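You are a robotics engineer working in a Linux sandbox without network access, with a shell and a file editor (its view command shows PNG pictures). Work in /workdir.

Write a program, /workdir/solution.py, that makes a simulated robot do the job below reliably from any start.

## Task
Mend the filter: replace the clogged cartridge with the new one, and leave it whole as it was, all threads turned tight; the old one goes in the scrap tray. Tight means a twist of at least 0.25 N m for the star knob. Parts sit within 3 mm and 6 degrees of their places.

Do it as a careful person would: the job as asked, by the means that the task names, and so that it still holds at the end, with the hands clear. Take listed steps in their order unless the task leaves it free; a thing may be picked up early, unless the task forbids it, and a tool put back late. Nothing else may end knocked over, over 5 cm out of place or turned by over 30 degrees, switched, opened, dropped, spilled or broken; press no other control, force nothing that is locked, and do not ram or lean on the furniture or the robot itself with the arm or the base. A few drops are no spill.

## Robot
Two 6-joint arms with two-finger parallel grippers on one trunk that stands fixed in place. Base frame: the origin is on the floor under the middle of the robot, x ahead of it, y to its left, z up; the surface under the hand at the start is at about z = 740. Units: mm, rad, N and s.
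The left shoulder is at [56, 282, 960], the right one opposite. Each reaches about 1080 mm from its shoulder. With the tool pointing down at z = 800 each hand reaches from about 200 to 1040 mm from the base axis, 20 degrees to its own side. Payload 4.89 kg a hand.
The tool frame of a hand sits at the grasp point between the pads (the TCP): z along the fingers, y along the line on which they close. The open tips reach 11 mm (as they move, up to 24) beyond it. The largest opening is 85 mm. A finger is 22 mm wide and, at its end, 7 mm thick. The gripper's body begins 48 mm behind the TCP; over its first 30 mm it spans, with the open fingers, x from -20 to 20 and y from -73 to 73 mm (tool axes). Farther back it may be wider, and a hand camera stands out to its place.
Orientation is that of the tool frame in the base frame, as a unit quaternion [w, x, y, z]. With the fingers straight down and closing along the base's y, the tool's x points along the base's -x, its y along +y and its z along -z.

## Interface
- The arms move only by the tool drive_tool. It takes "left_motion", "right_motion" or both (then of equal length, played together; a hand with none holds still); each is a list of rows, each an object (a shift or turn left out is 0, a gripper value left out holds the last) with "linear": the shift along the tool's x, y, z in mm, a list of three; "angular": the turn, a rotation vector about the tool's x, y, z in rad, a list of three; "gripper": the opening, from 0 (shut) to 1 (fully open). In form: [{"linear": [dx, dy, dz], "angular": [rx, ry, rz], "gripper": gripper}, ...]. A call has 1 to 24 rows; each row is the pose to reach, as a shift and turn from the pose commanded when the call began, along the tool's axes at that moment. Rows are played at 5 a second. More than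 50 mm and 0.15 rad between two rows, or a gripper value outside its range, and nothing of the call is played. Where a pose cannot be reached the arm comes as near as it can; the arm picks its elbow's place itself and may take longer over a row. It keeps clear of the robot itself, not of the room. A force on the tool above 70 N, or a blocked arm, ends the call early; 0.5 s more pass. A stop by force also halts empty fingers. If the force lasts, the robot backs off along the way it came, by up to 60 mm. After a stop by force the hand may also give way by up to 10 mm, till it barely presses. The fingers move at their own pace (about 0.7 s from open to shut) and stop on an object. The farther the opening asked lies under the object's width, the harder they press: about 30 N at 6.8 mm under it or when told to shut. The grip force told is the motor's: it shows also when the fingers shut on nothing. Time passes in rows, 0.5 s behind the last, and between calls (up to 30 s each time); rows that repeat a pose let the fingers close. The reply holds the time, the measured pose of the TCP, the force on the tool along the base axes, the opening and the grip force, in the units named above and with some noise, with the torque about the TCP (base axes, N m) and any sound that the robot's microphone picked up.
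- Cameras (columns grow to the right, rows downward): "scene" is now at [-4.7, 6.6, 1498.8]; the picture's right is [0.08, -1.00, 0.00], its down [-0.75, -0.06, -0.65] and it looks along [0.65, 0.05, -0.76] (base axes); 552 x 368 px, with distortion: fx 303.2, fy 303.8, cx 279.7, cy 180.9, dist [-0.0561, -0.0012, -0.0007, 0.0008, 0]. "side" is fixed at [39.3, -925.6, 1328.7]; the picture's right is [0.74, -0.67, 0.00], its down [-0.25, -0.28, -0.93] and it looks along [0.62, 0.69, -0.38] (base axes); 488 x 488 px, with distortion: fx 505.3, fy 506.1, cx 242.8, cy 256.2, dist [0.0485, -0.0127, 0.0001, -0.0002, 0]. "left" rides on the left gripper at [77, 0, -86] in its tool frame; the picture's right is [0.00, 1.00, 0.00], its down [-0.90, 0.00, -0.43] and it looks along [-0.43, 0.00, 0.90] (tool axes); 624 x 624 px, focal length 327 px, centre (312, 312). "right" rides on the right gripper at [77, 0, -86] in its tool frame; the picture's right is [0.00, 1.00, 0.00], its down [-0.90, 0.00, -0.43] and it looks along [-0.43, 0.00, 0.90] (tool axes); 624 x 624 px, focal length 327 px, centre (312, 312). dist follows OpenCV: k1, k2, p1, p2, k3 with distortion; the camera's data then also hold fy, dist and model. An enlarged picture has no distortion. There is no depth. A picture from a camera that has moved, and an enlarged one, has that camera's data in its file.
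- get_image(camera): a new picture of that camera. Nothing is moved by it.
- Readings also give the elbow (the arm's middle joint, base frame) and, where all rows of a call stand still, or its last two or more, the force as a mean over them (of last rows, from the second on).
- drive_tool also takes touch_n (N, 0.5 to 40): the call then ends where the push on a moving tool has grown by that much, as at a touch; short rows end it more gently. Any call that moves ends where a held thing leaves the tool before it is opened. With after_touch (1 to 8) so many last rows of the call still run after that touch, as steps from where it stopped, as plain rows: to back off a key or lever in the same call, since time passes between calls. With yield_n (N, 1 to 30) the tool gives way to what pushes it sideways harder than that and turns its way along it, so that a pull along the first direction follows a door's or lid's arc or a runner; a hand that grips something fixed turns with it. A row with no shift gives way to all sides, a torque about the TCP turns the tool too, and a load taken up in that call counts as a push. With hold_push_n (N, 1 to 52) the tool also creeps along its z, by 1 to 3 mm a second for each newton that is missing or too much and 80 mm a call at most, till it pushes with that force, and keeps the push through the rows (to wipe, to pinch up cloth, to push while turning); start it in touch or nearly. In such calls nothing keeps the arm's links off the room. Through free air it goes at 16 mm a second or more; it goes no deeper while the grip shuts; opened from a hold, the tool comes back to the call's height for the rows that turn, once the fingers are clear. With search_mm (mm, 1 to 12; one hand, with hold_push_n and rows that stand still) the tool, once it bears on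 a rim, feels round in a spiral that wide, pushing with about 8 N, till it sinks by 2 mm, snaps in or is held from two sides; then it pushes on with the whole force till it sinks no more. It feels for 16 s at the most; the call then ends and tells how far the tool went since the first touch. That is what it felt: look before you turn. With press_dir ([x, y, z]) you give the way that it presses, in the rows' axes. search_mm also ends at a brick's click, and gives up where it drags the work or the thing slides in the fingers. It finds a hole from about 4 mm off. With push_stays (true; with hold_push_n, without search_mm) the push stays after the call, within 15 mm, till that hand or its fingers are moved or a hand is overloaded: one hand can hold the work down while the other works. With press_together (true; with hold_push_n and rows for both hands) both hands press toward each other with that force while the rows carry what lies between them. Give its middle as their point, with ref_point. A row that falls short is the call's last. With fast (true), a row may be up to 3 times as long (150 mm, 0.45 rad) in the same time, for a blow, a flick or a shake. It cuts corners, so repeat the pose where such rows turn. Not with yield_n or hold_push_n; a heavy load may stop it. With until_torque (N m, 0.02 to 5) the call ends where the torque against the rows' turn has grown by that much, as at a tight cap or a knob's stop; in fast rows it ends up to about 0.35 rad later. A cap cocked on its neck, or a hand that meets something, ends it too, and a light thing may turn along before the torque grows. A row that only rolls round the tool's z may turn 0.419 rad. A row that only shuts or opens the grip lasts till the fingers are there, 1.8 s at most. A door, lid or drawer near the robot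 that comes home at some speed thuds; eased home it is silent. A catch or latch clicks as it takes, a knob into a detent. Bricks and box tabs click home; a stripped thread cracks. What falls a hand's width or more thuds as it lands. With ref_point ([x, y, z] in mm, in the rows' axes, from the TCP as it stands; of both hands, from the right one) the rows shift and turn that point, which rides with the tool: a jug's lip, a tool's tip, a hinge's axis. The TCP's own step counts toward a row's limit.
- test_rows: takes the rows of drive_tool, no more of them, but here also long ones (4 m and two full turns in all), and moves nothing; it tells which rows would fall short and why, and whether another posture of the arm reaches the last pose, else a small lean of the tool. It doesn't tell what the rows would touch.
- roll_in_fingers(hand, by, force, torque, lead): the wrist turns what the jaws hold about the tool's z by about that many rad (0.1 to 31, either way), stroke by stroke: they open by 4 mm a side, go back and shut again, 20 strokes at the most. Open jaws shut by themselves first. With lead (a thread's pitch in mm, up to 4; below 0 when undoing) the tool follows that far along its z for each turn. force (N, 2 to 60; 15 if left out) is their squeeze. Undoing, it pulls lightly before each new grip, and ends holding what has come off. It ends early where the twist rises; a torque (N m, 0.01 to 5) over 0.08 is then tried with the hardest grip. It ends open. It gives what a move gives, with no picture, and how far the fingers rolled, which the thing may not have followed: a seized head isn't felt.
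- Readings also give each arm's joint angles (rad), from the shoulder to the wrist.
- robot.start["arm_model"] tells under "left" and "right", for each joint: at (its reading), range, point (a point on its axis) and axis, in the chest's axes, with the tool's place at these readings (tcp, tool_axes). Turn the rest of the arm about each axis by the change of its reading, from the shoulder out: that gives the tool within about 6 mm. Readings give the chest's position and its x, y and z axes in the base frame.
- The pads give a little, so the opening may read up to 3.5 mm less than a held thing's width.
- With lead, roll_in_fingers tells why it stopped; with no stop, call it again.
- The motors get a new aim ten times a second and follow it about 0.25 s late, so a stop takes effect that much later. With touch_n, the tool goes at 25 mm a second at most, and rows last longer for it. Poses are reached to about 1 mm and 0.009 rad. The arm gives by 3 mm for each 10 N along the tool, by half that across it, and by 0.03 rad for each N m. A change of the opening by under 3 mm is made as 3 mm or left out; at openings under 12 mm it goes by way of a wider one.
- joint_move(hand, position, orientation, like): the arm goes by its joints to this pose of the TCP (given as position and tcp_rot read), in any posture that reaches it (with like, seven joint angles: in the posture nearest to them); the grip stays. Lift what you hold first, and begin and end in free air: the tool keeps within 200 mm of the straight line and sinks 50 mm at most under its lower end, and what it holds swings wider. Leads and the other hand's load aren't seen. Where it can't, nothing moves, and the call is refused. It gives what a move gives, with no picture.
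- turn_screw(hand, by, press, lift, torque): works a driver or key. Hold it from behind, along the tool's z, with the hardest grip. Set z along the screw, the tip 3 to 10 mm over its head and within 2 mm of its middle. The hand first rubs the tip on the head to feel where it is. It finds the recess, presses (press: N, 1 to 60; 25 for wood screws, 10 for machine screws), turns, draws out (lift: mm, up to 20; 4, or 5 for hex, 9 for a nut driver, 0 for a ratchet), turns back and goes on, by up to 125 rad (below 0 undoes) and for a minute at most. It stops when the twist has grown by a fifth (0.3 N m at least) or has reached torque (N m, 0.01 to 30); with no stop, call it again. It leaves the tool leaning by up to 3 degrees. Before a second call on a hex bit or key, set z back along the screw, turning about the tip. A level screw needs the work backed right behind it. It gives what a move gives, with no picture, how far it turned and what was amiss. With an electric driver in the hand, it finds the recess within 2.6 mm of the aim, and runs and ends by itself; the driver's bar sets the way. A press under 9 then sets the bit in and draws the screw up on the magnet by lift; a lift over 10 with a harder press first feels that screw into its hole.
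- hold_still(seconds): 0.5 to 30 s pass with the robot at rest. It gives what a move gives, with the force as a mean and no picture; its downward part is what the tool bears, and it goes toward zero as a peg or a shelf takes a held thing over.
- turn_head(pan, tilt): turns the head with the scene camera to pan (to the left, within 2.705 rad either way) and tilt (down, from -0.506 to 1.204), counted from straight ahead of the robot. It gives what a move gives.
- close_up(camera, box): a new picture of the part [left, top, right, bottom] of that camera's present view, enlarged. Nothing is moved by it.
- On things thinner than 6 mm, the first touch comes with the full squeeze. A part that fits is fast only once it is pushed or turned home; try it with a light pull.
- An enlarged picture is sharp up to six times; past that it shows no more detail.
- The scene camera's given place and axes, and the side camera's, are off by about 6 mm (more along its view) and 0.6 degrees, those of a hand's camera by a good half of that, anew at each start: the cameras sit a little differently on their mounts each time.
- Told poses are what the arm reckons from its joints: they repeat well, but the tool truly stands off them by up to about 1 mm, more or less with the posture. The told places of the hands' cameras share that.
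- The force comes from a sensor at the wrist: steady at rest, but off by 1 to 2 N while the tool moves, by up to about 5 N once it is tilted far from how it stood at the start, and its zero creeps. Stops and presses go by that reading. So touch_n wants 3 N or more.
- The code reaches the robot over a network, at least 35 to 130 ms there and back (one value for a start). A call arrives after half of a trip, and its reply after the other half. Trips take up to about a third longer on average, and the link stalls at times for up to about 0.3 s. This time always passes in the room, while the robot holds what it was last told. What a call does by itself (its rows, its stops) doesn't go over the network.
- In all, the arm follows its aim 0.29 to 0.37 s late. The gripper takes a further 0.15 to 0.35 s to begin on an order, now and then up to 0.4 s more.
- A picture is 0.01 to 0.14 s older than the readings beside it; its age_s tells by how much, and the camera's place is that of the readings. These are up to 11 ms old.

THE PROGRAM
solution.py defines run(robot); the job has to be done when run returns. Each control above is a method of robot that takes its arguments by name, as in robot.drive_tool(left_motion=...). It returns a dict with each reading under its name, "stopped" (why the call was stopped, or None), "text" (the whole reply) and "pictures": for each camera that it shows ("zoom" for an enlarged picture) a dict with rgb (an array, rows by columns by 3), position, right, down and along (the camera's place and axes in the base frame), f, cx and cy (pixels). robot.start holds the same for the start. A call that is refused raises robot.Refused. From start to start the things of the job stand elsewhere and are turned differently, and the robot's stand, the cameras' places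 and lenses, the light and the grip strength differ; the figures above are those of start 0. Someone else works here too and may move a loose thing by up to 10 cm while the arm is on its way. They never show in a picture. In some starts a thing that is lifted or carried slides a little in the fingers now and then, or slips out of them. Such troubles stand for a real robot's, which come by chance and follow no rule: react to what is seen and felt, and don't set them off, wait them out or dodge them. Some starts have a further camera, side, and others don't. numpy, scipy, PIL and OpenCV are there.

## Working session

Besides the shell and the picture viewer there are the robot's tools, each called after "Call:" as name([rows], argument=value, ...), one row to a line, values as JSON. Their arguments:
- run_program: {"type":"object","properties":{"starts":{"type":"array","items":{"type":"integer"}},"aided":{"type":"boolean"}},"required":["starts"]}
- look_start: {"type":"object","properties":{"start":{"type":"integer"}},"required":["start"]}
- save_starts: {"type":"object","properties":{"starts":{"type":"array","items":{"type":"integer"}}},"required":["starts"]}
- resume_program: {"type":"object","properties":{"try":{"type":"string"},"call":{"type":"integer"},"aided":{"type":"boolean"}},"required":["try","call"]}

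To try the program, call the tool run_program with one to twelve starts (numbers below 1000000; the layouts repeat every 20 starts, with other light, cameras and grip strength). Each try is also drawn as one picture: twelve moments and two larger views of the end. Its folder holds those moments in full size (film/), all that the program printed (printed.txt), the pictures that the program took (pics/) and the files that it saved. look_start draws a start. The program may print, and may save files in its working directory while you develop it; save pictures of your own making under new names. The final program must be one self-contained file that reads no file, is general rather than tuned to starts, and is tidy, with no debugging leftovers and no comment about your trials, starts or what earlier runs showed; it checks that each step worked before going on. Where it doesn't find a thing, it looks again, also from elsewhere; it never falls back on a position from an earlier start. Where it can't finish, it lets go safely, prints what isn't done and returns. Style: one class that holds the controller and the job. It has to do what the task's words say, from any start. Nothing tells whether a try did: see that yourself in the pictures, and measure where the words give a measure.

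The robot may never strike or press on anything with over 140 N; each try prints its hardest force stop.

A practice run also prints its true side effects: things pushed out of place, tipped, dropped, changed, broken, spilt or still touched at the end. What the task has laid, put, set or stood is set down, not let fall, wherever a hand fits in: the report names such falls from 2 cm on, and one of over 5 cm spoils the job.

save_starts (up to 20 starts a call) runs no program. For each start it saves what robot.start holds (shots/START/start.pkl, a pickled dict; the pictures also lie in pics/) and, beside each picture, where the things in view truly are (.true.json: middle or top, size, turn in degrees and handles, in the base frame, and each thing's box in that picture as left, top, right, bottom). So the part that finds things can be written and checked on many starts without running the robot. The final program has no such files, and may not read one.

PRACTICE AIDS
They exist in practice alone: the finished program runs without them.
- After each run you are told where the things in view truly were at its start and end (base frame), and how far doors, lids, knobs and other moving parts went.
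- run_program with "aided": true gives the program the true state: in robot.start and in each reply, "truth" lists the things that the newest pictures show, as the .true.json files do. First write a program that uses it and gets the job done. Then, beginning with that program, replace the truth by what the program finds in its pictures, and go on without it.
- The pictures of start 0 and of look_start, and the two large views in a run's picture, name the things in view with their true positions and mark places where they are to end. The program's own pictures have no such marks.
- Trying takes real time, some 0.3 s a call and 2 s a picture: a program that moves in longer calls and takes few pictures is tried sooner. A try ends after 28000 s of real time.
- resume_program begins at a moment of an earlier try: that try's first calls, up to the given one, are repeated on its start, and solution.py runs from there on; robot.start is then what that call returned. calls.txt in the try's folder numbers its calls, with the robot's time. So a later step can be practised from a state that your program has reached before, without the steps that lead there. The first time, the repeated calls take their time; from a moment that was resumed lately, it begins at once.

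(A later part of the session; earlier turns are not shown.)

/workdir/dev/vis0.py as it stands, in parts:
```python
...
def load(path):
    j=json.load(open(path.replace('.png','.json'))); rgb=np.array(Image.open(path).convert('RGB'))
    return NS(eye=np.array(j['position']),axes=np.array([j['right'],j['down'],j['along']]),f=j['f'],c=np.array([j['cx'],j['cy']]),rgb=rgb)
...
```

```bash
cd /workdir && ls && ls dev runs | head -100 && cat dev/lib.py && cat dev/vis0.py && cat mont.py && cat dev/last.sh
```

```text
dev
mont.py
pics
runs
shots
solution.py
start0
dev:
e1.py
last.sh
lib.py
t1.py
vis0.py

runs:
002_start0
003_start0
004_start0
005_start0
006_start0
007_start0
008_start0
009_start0
010_start0
011_start0
012_start100
012_start120
012_start140
012_start160
012_start20
012_start40
012_start60
012_start80
013_start100
013_start120
013_start140
013_start160
013_start180
013_start20
013_start200
013_start220
013_start240
013_start260
013_start40
013_start80
014_start280
014_start300
014_start320
014_start340
014_start360
014_start380
014_start400
014_start420
014_start440
014_start460
014_start480
014_start500
015_start0
import numpy as np, time, pickle
from scipy.spatial.transform import Rotation as Rot
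np.set_printoptions(precision=2, suppress=True, linewidth=200)
DOWN = np.diag([-1., 1., -1.])
def Rz(a): return Rot.from_rotvec([0,0,a]).as_matrix()
def Ry(a): return Rot.from_rotvec([0,a,0]).as_matrix()
def ori(yaw=0., tilt=0.):
    return Rz(yaw) @ Ry(-tilt) @ DOWN
class C:
    def __init__(s, robot):
        s.r = robot; s.last = dict(robot.start); s.truth = {}
        s.note(robot.start)
    def note(s, rep):
        s.last.update(rep)
        for t in rep.get('truth', []) or []: s.truth[t['name']] = t
        return rep
    def call(s, name, **k):
        t=time.time()
        rep = s.note(getattr(s.r, name)(**k))
        s.dt=time.time()-t
        return rep
    def pose(s, h):
        q = s.last[h+'_tcp_rot']
        return np.array(s.last[h+'_position'], float), Rot.from_quat([q[1], q[2], q[3], q[0]]).as_matrix()
    def show(s, h, tag=''):
        l = s.last
        print(tag, 't', l['t'], 'p', l[h+'_position'], 'q', l[h+'_tcp_rot'], 'F', l[h+'_contact_force'], 'T', l[h+'_ft_torque'], 'w', l[h+'_gripper_width'], 'g', l[h+'_grasp_force'], 'stop', l['stopped'])
    def move(s, h, p=None, R=None, grip=None, step=40., astep=0.14, hold=0, **k):
        p0, R0 = s.pose(h)
        p = p0 if p is None else np.array(p, float); R = R0 if R is None else R
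        d = R0.T @ (p - p0); w = Rot.from_matrix(R0.T @ R).as_rotvec()
        n = int(max(1, np.ceil(np.linalg.norm(d)/step), np.ceil(np.linalg.norm(w)/astep)))
        if n + hold > 24:
            f = 20/n
            rep = s.move(h, p0 + f*(p-p0)*0.999, R0 @ Rot.from_rotvec(w*f*0.999).as_matrix(), grip, step, astep, **k)
            if rep['stopped']: return rep
            return s.move(h, p, R, grip, step, astep, hold, **k)
        rows = []
        for i in list(range(1, n+1)) + [n]*hold:
            row = {'linear': (d*i/n).tolist(), 'angular': (w*i/n).tolist()}
            if grip is not None: row['gripper'] = float(grip)
            rows.append(row)
        return s.call('drive_tool', **{h+'_motion': rows}, **k)
    def yaw(s,h):
        p,R=s.pose(h); y=np.arctan2(-R[0,1],R[1,1]); j=s.last[h+'_joint angles']
        e=(j[0]-j[6]) if h=='right' else (j[6]-j[0])
        return y+2*np.pi*np.round((e-y)/2/np.pi)
    def unwind(s,h,yaw=0.):
        d=s.yaw(h)-yaw; n=int(abs(d)/0.4)+1
        s.call('drive_tool',**{h+'_motion':[{'angular':[0,0,d*(i+1)/n]} for i in range(n)]})
    def go(s,h,p,R=None,**k):
        rep=s.move(h,p,R,**k)
        if np.linalg.norm(s.pose(h)[0]-p)>4 and not rep['stopped']: s.show(h,'SHORT'); print(rep['text']); raise RuntimeError('short')
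        return rep
    def rel(s, h, d, **k):
        p0, R0 = s.pose(h)
        return s.move(h, p0+np.array(d, float), R0, **k)
    def grip(s, h, mm, n=1):
        return s.call('drive_tool', **{h+'_motion': [{'gripper': float(np.clip(mm/85., 0, 1))}]*n})
    def tr(s, *names):
        for n, t in s.truth.items():
            if not names or any(a in n for a in names): print('   ', {k: v for k, v in t.items() if k != 'box'})
import json, numpy as np, cv2
from types import SimpleNamespace as NS
from scipy.spatial.transform import Rotation as Rot
from PIL import Image
def load(path):
    j=json.load(open(path.replace('.png','.json'))); rgb=np.array(Image.open(path).convert('RGB'))
    return NS(eye=np.array(j['position']),axes=np.array([j['right'],j['down'],j['along']]),f=j['f'],c=np.array([j['cx'],j['cy']]),rgb=rgb)
def proj(v,P):
    q=(P-v.eye)@v.axes.T
    return v.c+v.f*q[...,:2]/q[...,2:]
def back(v,u,z):
    d=np.append((np.array(u)-v.c)/v.f,1)@v.axes
    return v.eye+d*(z-v.eye[2])/d[2]
def circle(c,r,z,l=0,spin=0):
    a=np.linspace(0,2*np.pi,145); rr=r+l*np.cos(6*(a-spin))
    return np.stack([c[0]+rr*np.cos(a),c[1]+rr*np.sin(a),np.full_like(a,z)],1)
def draw(v,curves,scale=1.5):
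    im=cv2.resize(v.rgb,None,fx=scale,fy=scale,interpolation=cv2.INTER_CUBIC)
    for P in curves:
        for u in proj(v,P)*scale: cv2.circle(im,(int(u[0]*16),int(u[1]*16)),10,(255,255,0),-1,cv2.LINE_AA,4)
    return im
import sys
from PIL import Image
def mont(files,out,cols=3,size=None):
    ims=[Image.open(f).convert('RGB') for f in files]
    if size: ims=[im.resize((size,int(size*im.height/im.width)),Image.LANCZOS) for im in ims]
    w=max(i.width for i in ims);h=max(i.height for i in ims)
    rows=(len(ims)+cols-1)//cols
    W=Image.new('RGB',(w*cols,h*rows))
    for j,im in enumerate(ims): W.paste(im,((j%cols)*w,(j//cols)*h))
    W.save(out)
if __name__=='__main__':
    mont(sys.argv[4:],sys.argv[1],int(sys.argv[2]),int(sys.argv[3]) or None)
#!/bin/bash
# usage: last.sh cols size
d=$(ls -d /workdir/runs/* | tail -1); echo $d; tail -1 $d/calls.txt; cd $d/pics; python3 /workdir/mont.py /workdir/pics/m.png ${1:-4} ${2:-400} $(ls *.png | grep -v '^000' | tail -${3:-12})
```

```bash
cd /workdir && ls dev && cat dev/e1.py && ls runs/015_start0/pics | head -80 && cat shots/0/pics/000_scene.true.json && cat runs/015_start0/pics/123*.json
```

```text
e1.py
last.sh
lib.py
t1.py
vis0.py
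def aim(c,h,pt,rad):
    p,R=c.pose(h); cam=p+R@[77,0,-86]; B=R@np.array([[0,1,0],[-0.9023,0,-0.431],[-0.431,0,0.9023]]).T
    q=B.T@(np.array(pt)-cam); u=312+327.3*q[:2]/q[2]; r=max(52,327.3*rad/q[2]); u=np.clip(u,r,624-r)
    c.call('close_up',camera=h,box=[int(u[0]-r),int(u[1]-r),int(u[0]-r)+int(2*r),int(u[1]-r)+int(2*r)])
def run(robot):
    c = C(robot); h='right'
    c.call('hold_still', seconds=0.5)
    c.go('left',[420,620,1150],ori(0.4))
    for pt,rad,yaw in [((560,-50,753),30,0.9),((559,52,744),20,0.9),((460,-50,746),26,0.3),((460,51,749),20,0.3),((560,160,793),70,0.3),((509,-194,769),45,0.3)]:
        R=ori(yaw,0.45)
        c.go(h,[pt[0],pt[1],950],R)
        c.go(h,np.array(pt)+[-20*np.cos(yaw),-20*np.sin(yaw),50 if rad<40 else 85],R); aim(c,h,pt,rad)
        c.go(h,[pt[0],pt[1],950],R)
    c.go(h,[690,-50,990],ori(0,-0.6)); aim(c,h,(690,-50,760),80)
    c.go(h,[620,-50,990],ori(0,0.5))
    c.go(h,[640,-50,900],ori(0,0.5)); aim(c,h,(690,-50,770),70)
    c.go(h,[640,-50,1050],ori(0,0.5))
    c.go(h,[780,-150,1100],ori(-1.3,0.3)); c.call('get_image',camera=h)
    c.go(h,[500,-200,1000],ori(0,0))
    c.call('close_up',camera='side',box=[60,130,260,330])
    c.go(h,[500,-200,1000],ori(-0.73,0),grip=0.5)
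    c.call('close_up',camera='side',box=[60,130,260,330])
123_zoom.json
123_zoom.png
127_zoom.json
127_zoom.png
132_zoom.json
132_zoom.png
136_zoom.json
136_zoom.png
140_zoom.json
140_zoom.png
144_zoom.json
144_zoom.png
147_zoom.json
147_zoom.png
151_zoom.json
151_zoom.png
154_right.json
154_right.png
156_zoom.json
156_zoom.png
158_zoom.json
158_zoom.png
{"time_s": 0.0, "things": [{"name": "new cartridge", "centre": [509.0, -194.0, 769.0], "size": [46.0, 46.0, 58.0], "yaw": -63.0, "tilt": 0, "foot_top_z": [740.0, 798.0], "box": [352, 204, 372, 228]}, {"name": "filter bowl", "centre": [690.0, -50.0, 837.0], "size": [60.0, 60.0, 106.0], "yaw": -90.0, "tilt": 0, "foot_top_z": [784.0, 890.0], "box": [304, 138, 325, 171]}, {"name": "sealing collar", "centre": [690.0, -50.0, 894.0], "size": [26.0, 26.0, 8.0], "yaw": -90.0, "tilt": 0, "foot_top_z": [890.0, 898.0], "box": [312, 137, 321, 143]}, {"name": "star knob", "centre": [690.0, -50.0, 911.0], "size": [40.0, 38.0, 26.0], "yaw": -90.0, "tilt": 0, "foot_top_z": [898.0, 924.0], "box": [310, 127, 324, 141]}, {"name": "scrap", "top": [720.0, 230.0, 744.0], "size": [144.0, 114.0], "yaw": -90.0}, {"name": "scrap tray", "centre": [720.0, 230.0, 755.0], "size": [150.0, 120.0, 30.0], "yaw": -90.0, "tilt": 0, "foot_top_z": [740.0, 770.0], "box": [206, 144, 255, 176]}]}{"position": [481.1, -148.7, 847.1], "right": [-0.7833, 0.6217, -0.0031], "down": [0.3873, 0.4918, 0.7798], "along": [0.4862, 0.6097, -0.626], "f": 1646.9, "cx": 307.0, "cy": 251.6, "age_s": 0.034}
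```

```bash
cd /workdir && python3 mont.py pics/m.png 4 470 runs/015_start0/pics/{123,127,132,136,140,144,147,151}_zoom.png && python3 mont.py pics/m2.png 2 600 start0/pics/000_scene.png start0/pics/000_right.png start0/pics/000_left.png start0/pics/000_side.png; cat dev/t1.py | head -120; cat start0/pics/000_scene.json; cat start0/pics/000_right.json
```

```text
import sys; sys.path.insert(0,'dev')
from vis0 import *
from scipy.optimize import least_squares
from scipy.ndimage import map_coordinates, gaussian_filter
D='runs/015_start0/pics/'
s=624/480
# hand-read extremes (montage px) -> heights on the near/far generator lines
def col(v,c,name,x0,y0,ys):
    print(name)
    g=gaussian_filter(np.log(v.rgb+20.),(0.8,2,0))
    u0=proj(v,np.array(c))[0]
    prof=g[:,int(round(x0*s))]; d=np.linalg.norm(np.gradient(prof,axis=0),axis=1)
    pk=[i for i in range(2,622) if d[i]>0.02 and d[i]>=d[i-1] and d[i]>d[i+1]]
    print([(i,round(float(d[i]),2)) for i in pk])
v=load(D+'147_zoom.png')
for n,u,z in [('plate',(1023-960,597-480),746),('plate',(1370-960,599-480),746),('plate',(1016-960,840-480),746),('plate',(1375-960,843-480),746),('hous',(1080-960,604-480),782),('hous',(1313-960,605-480),782),('hous',(1075-960,841-480),782),('hous',(1315-960,843-480),782),('port',(1009-960,715-480),763),('port',(1383-960,720-480),763),('port',(1030-960,689-480),763),('port',(1030-960,746-480),763),('bolt',(1047-960,623-480),751),('bolt',(1349-960,813-480),751),('ring',(1090-960,722-480),790),('ring',(1300-960,722-480),790)]:
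    print(n,back(v,np.array(u)*s,z).round(1))
v2=load(D+'151_zoom.png')
def tri(v,u,v2,u2):
    A=[];b=[]
    for w,x in((v,u),(v2,u2)):
        d=np.append((np.array(x)-w.c)/w.f,1)@w.axes; d/=np.linalg.norm(d); M=np.eye(3)-np.outer(d,d); A.append(M); b.append(M@w.eye)
    return np.linalg.lstsq(np.vstack(A),np.hstack(b),rcond=None)[0].round(1)
for n,u,u2 in [('plate',(1023-960,597-480),(1448-1440,541-480)),('plate',(1370-960,599-480),(1904-1440,542-480)),('bolt',(1047-960,623-480),(1485-1440,580-480)),('hous',(1080-960,604-480),(1528-1440,645-480)),('hous',(1313-960,605-480),(1822-1440,647-480)),('hous',(1315-960,843-480),(1795-1440,832-480)),('port',(1009-960,715-480),(1465-1440,710-480)),('rim',(1196-960,607-480),(1674-1440,667-480))]:
    print(n,tri(v,np.array(u)*s,v2,np.array(u2)*s))
v=load(D+'154_right.png')
for n,u in [('front-left',(198,1098-960)),('back-left',(313,1103-960))]: print(n,back(v,np.array(u)*s,740).round(1))
print('top-left',back(v,np.array((334,1213-960))*s,1005).round(1))
v=load('runs/002_start0/pics/001_zoom.png')
for n,u,z in [('fl',(10,290),740),('fr',(420,434),740),('tl',(88,20),1005),('br',(468,331),740)]: print(n,back(v,u,z).round(1))
a=np.radians(-77); c=np.array([872,-406]); ex=np.array([np.cos(a),np.sin(a)]); ey=np.array([-np.sin(a),np.cos(a)])
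for i in(-1,1):
    for j in (-1,1): print(i,j,(c+i*210*ex+j*96.5*ey).round(1))
{"position": [-4.7, 6.6, 1498.8], "right": [0.0811, -0.9967, 0.0], "down": [-0.7544, -0.0614, -0.6535], "along": [0.6514, 0.053, -0.7569], "f": 303.2, "cx": 279.7, "cy": 180.9, "fy": 303.8, "dist": [-0.0561, -0.0012, -0.0007, 0.0008, 0], "model": "radial", "age_s": 0.025}{"position": [446.1, -202.7, 1208.1], "right": [0.0005, 1.0, 0.0], "down": [0.9024, -0.0004, 0.431], "along": [0.431, -0.0002, -0.9024], "f": 327.3, "cx": 312.0, "cy": 312.0, "age_s": 0.029}
```

View /workdir/pics/m.png

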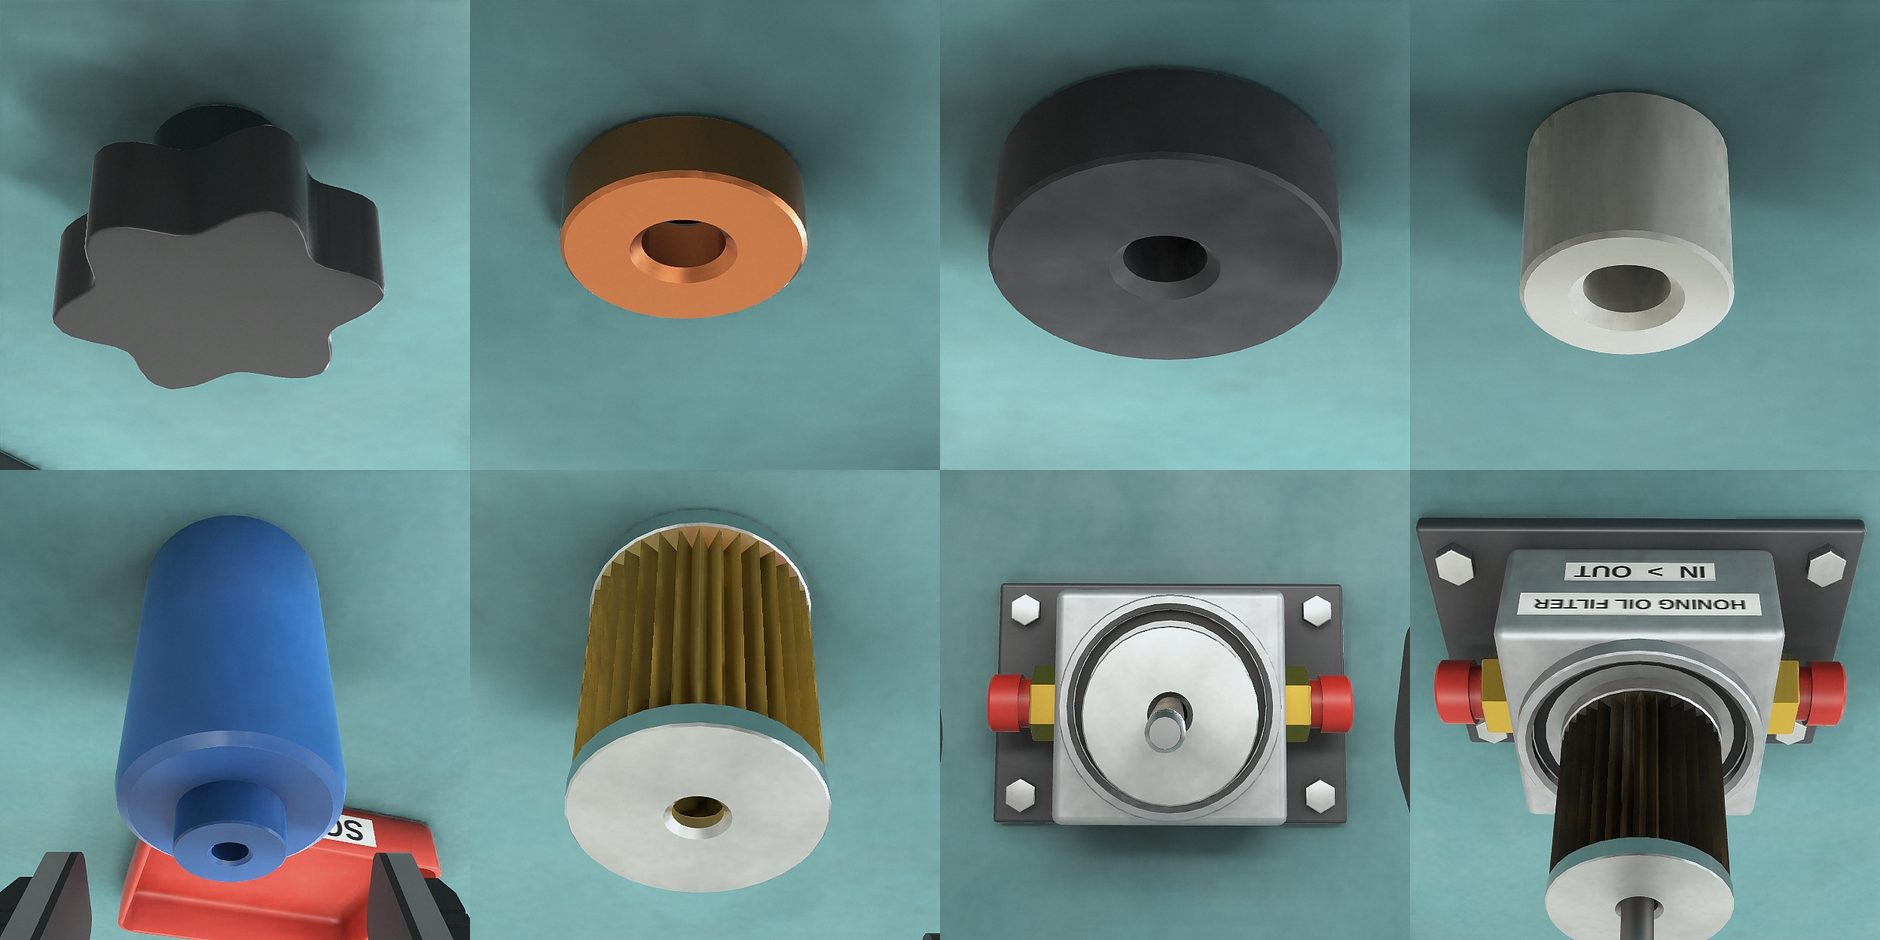

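View /workdir/pics/m2.png

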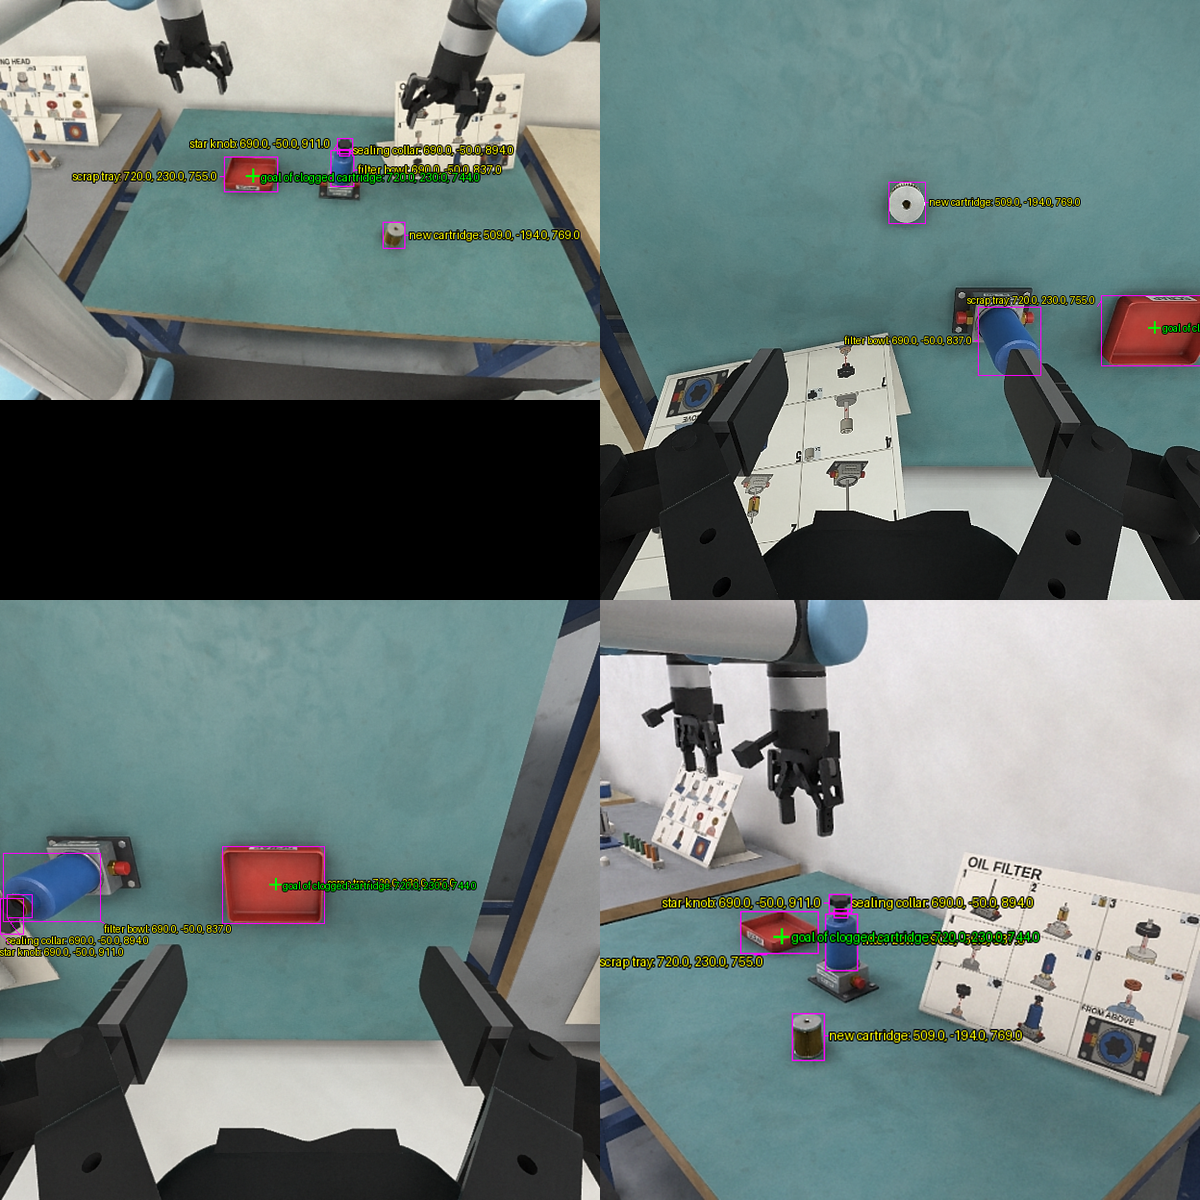

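```bash
cd /workdir && ls shots/*/pics/000_side.png | wc -l && python3 - <<'E'
import json,glob
from PIL import Image
ims=[]
for k in range(20):
    for cam in ('side','right','scene'):
        try: t=json.load(open(f'shots/{k}/pics/000_{cam}.true.json'))
        except: continue
        L=[x for x in t['things'] if x['name']=='leaflet']
        if L:
            b=L[0]['box']; im=Image.open(f'shots/{k}/pics/000_{cam}.png').crop(b).resize((380,300),Image.LANCZOS); ims.append(im); print(k,cam,L[0]['centre'],L[0]['size'],L[0]['yaw']); break
W=Image.new('RGB',(380*5,300*4))
for j,im in enumerate(ims): W.paste(im,((j%5)*380,(j//5)*300))
W.save('pics/m.png')
E
python3 - <<'E'
import json,glob
for k in range(20):
    T={}
    for f in glob.glob(f'/workdir/shots/{k}/pics/*.true.json'):
        for x in json.load(open(f))['things']: T[x['name']]=x
    print(k,{n:(x.get('centre') or x.get('top'))[:2] for n,x in T.items() if n not in('sealing collar','star knob','scrap')}, T['star knob']['yaw'],T['star knob']['foot_top_z'], T['scrap tray']['yaw'])
E
```

```text
20
4 side [802.0, -367.0, 873.0] [420.0, 193.0, 265.0] -99.0
7 side [827.0, -415.0, 873.0] [420.0, 193.0, 265.0] -107.0
9 side [872.0, -338.0, 873.0] [420.0, 193.0, 265.0] -93.0
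10 side [816.0, -251.0, 873.0] [420.0, 193.0, 265.0] -75.0
11 side [835.0, -368.0, 873.0] [420.0, 193.0, 265.0] -94.0
12 side [753.0, -273.0, 873.0] [420.0, 193.0, 265.0] -86.0
0 {'new cartridge': [509.0, -194.0], 'filter bowl': [690.0, -50.0], 'scrap tray': [720.0, 230.0]} -90.0 [898.0, 924.0] -90.0Traceback (most recent call last):
  File "<stdin>", line 6, in <module>
KeyError: 'scrap tray'
```

View /workdir/pics/m.png

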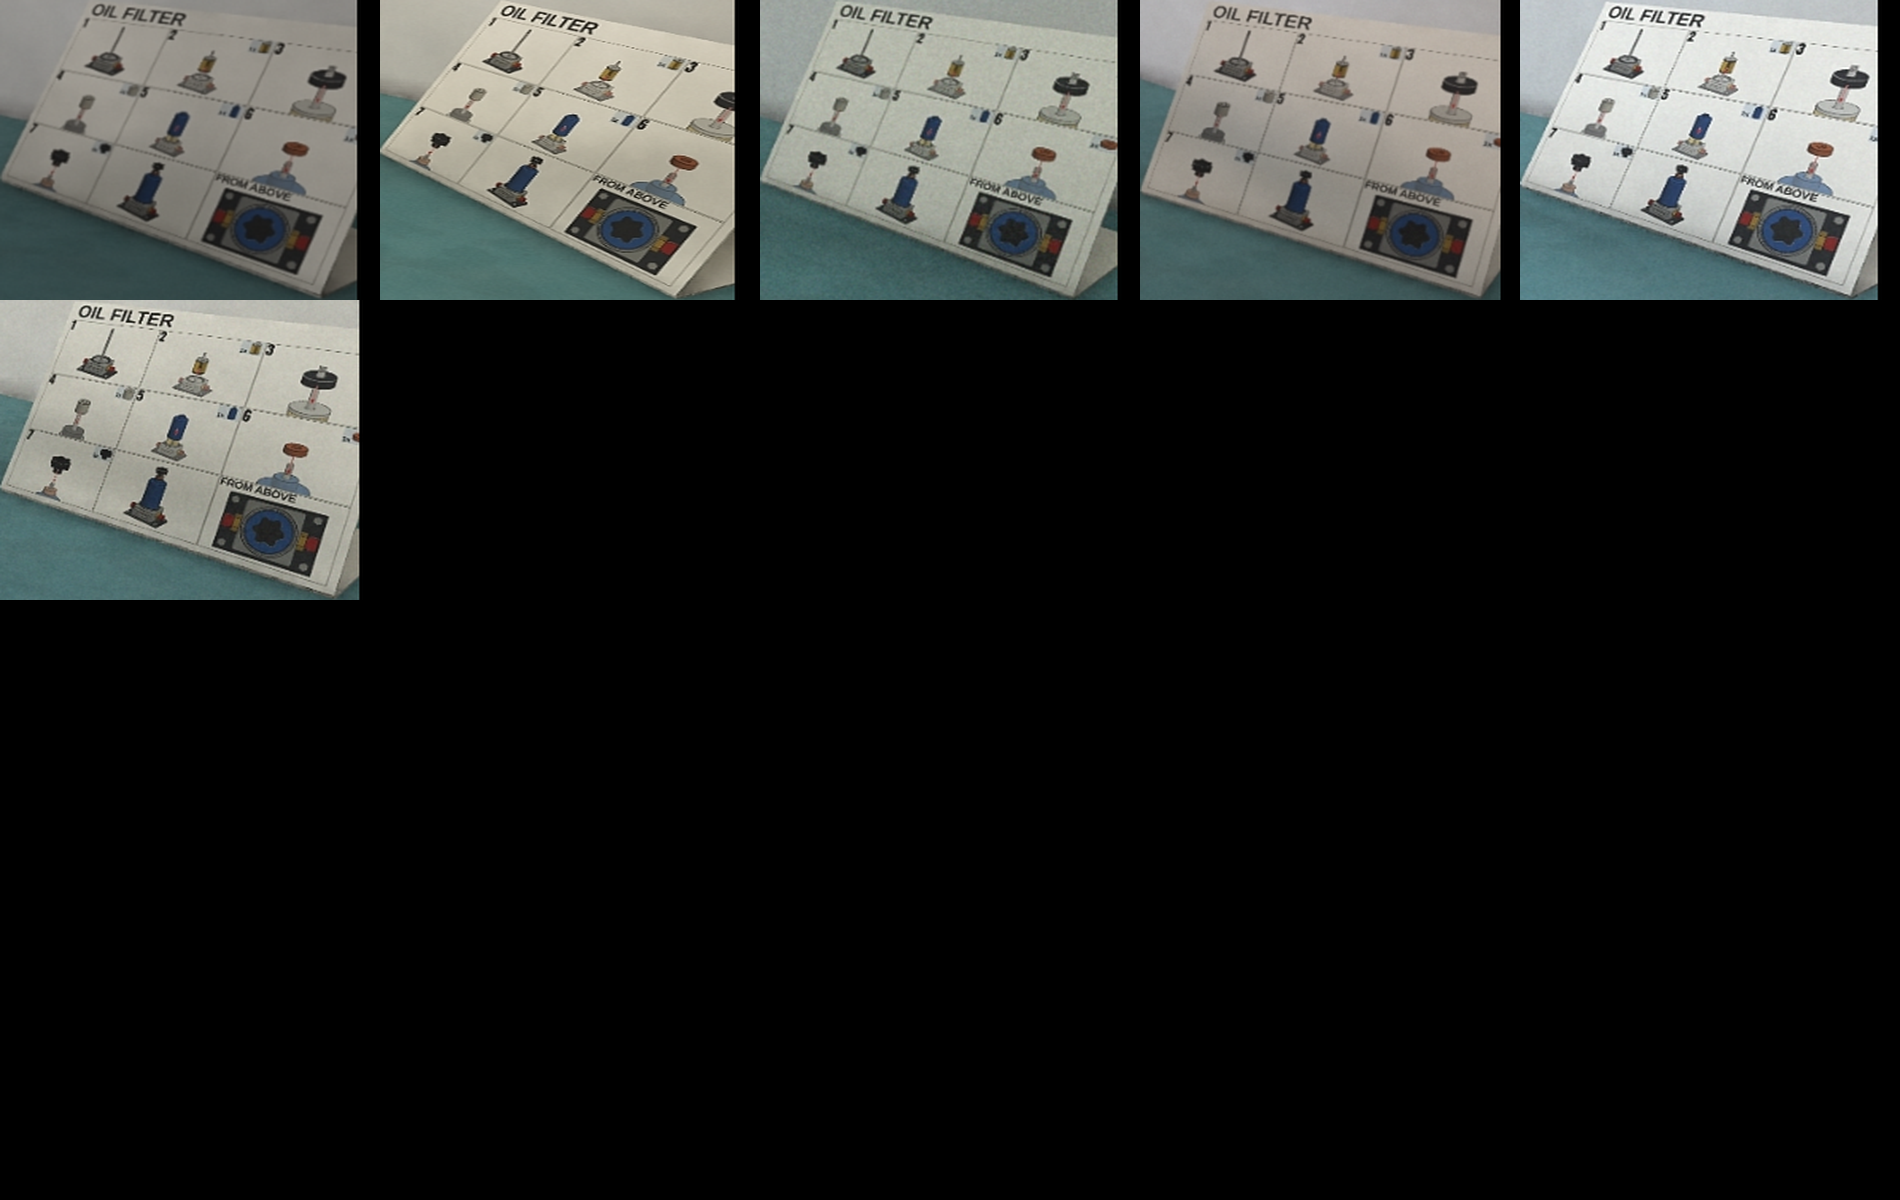

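```bash
cd /workdir && python3 - <<'E'
import json,glob,pickle,numpy as np
for k in range(20):
    T={}
    for f in glob.glob(f'/workdir/shots/{k}/pics/*.true.json'):
        for x in json.load(open(f))['things']: T[x['name']]=x
    s=pickle.load(open(f'shots/{k}/start.pkl','rb'))
    g=lambda n:[int(v) for v in (T[n].get('centre') or T[n].get('top'))[:2]] if n in T else None
    print(k,'filter',g('filter bowl'),'new',g('new cartridge'),'tray',g('scrap tray') or g('scrap'),'leaf',g('leaflet'),T.get('leaflet',{}).get('yaw'),'L',np.round(s['left_position']).astype(int),'R',np.round(s['right_position']).astype(int), s['head pan, tilt'], s['chest position'])
print(s.keys()); print(s['arm_model']['right'])
E
python3 mont.py pics/m.png 4 480 shots/{0..19}/pics/000_scene.png
```

```text
0 filter [690, -50] new [509, -194] tray [720, 230] leaf None None L [ 598  270 1132] R [ 523 -204 1122] [0.082, 0.859] [-0.1, -0.1, 960.0]
1 filter [790, 50] new [704, -72] tray [820, 330] leaf None None L [ 545  254 1135] R [ 531 -178 1157] [0.19, 0.737] [-0.1, 0.2, 960.0]
2 filter [790, -100] new [925, -77] tray [820, 180] leaf None None L [ 538  158 1178] R [ 486 -279 1174] [0.134, 0.74] [-0.2, -0.1, 960.0]
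3 filter [740, 50] new [551, 43] tray [770, 330] leaf None None L [ 541  330 1134] R [ 541 -148 1148] [0.234, 0.805] [-0.1, -0.0, 960.0]
4 filter [640, 0] new [527, -139] tray [670, 280] leaf [802, -367] -99.0 L [ 645  363 1117] R [ 543 -139 1111] [0.023, 0.836] [-0.1, -0.1, 960.0]
5 filter [790, -150] new [805, -36] tray [820, 130] leaf None None L [ 544  134 1160] R [ 508 -314 1121] [0.337, 0.798] [-0.1, 0.1, 960.0]
6 filter [690, -100] new [715, -296] tray [720, 180] leaf None None L [ 529  185 1171] R [ 497 -259 1118] [-0.04, 0.798] [-0.1, -0.1, 960.3]
7 filter [640, -100] new [549, -330] tray [670, 180] leaf [827, -415] -107.0 L [ 466   91 1202] R [ 611 -393 1140] [-0.182, 0.827] [0.1, -0.1, 960.0]
8 filter [690, -50] new [643, -306] tray [720, 230] leaf None None L [ 529  186 1196] R [ 522 -203 1209] [0.023, 0.862] [-0.0, -0.0, 960.0]
9 filter [640, -50] new [651, -167] tray [670, 230] leaf [872, -338] -93.0 L [ 533  173 1154] R [ 562 -248 1103] [0.134, 0.84] [-0.0, 0.0, 959.9]
10 filter [640, 50] new [547, -54] tray [670, 330] leaf [816, -251] -75.0 L [ 611  296 1143] R [ 598 -137 1104] [0.234, 0.853] [0.0, 0.0, 959.9]
11 filter [690, 0] new [558, -253] tray [720, 280] leaf [835, -368] -94.0 L [ 503  248 1170] R [ 531 -178 1104] [-0.014, 0.745] [-0.1, 0.2, 960.0]
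12 filter [640, 50] new [467, -34] tray [670, 330] leaf [753, -273] -86.0 L [ 584  297 1142] R [ 533 -173 1115] [0.314, 0.929] [0.0, 0.1, 960.0]
13 filter [740, 0] new [792, -130] tray [770, 280] leaf None None L [ 521  208 1115] R [ 526 -194 1158] [0.096, 0.733] [-0.2, -0.1, 959.9]
14 filter [740, 0] new [556, -29] tray [770, 280] leaf None None L [ 538  314 1159] R [ 455 -131 1205] [0.119, 0.674] [-0.1, 0.1, 959.9]
15 filter [690, -50] new [625, -241] tray [720, 230] leaf None None L [ 537  158 1130] R [ 504 -244 1148] [0.068, 0.801] [-0.1, -0.1, 960.1]
16 filter [740, -50] new [680, -250] tray [770, 230] leaf None None L [ 625  220 1108] R [ 587 -311 1144] [0.033, 0.759] [0.2, 0.2, 959.8]
17 filter [790, 0] new [717, -173] tray [820, 280] leaf None None L [ 523  202 1106] R [ 534 -172 1171] [0.077, 0.731] [-0.0, -0.2, 960.0]
18 filter [690, -100] new [675, -187] tray [720, 180] leaf None None L [ 527  191 1155] R [ 479 -292 1179] [0.112, 0.81] [0.1, -0.0, 959.9]
19 filter [740, 50] new [646, -39] tray [770, 330] leaf None None L [ 539  304 1161] R [ 533 -172 1116] [0.176, 0.77] [-0.2, 0.2, 960.1]
dict_keys(['stopped', 'text', 't', 'left_position', 'left_tcp_rot', 'left_contact_force', 'left_ft_torque', 'left_gripper_width', 'left_grasp_force', 'left_joint angles', 'left_elbow', 'right_position', 'right_tcp_rot', 'right_contact_force', 'right_ft_torque', 'right_gripper_width', 'right_grasp_force', 'right_joint angles', 'right_elbow', 'chest position', 'chest axes', 'head pan, tilt', 'pictures', 'arm_model'])
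{'at': [0.22881, 0.05952, 0.0, 1.57778, 1.63869, 1.5701, 0.23003], 'range': [[-2.96706, 2.96706], [-1.65806, 1.95477], [0.0, 0.0], [0.03491, 2.86234], [-1.15192, 4.76475], [-2.96706, 2.96706], [-3.05433, 3.05433]], 'point': [[60.0, -420.0, 0.0], [28.7, -285.6, 0.0], [28.7, -285.6, 0.0], [83.0, -407.5, 424.2], [464.0, -318.7, 398.2], [435.2, -195.1, 398.2], [532.7, -172.3, 298.4]], 'axis': [[0.0, 0.0, 1.0], [-0.2268, 0.9739, 0.0], [0.0, 0.0, 0.0], [-0.2268, 0.9739, 0.0], [0.2268, -0.9739, 0.0], [-0.9739, -0.2268, -0.0015], [0.0013, 0.001, -1.0]], 'slides': [False, False, False, False, False, False, False], 'tcp': [532.9, -172.1, 156.4], 'tool_axes': [[-1.0, 0.0013, -0.0013], [0.0013, 1.0, 0.001], [0.0013, 0.001, -1.0]]}
```

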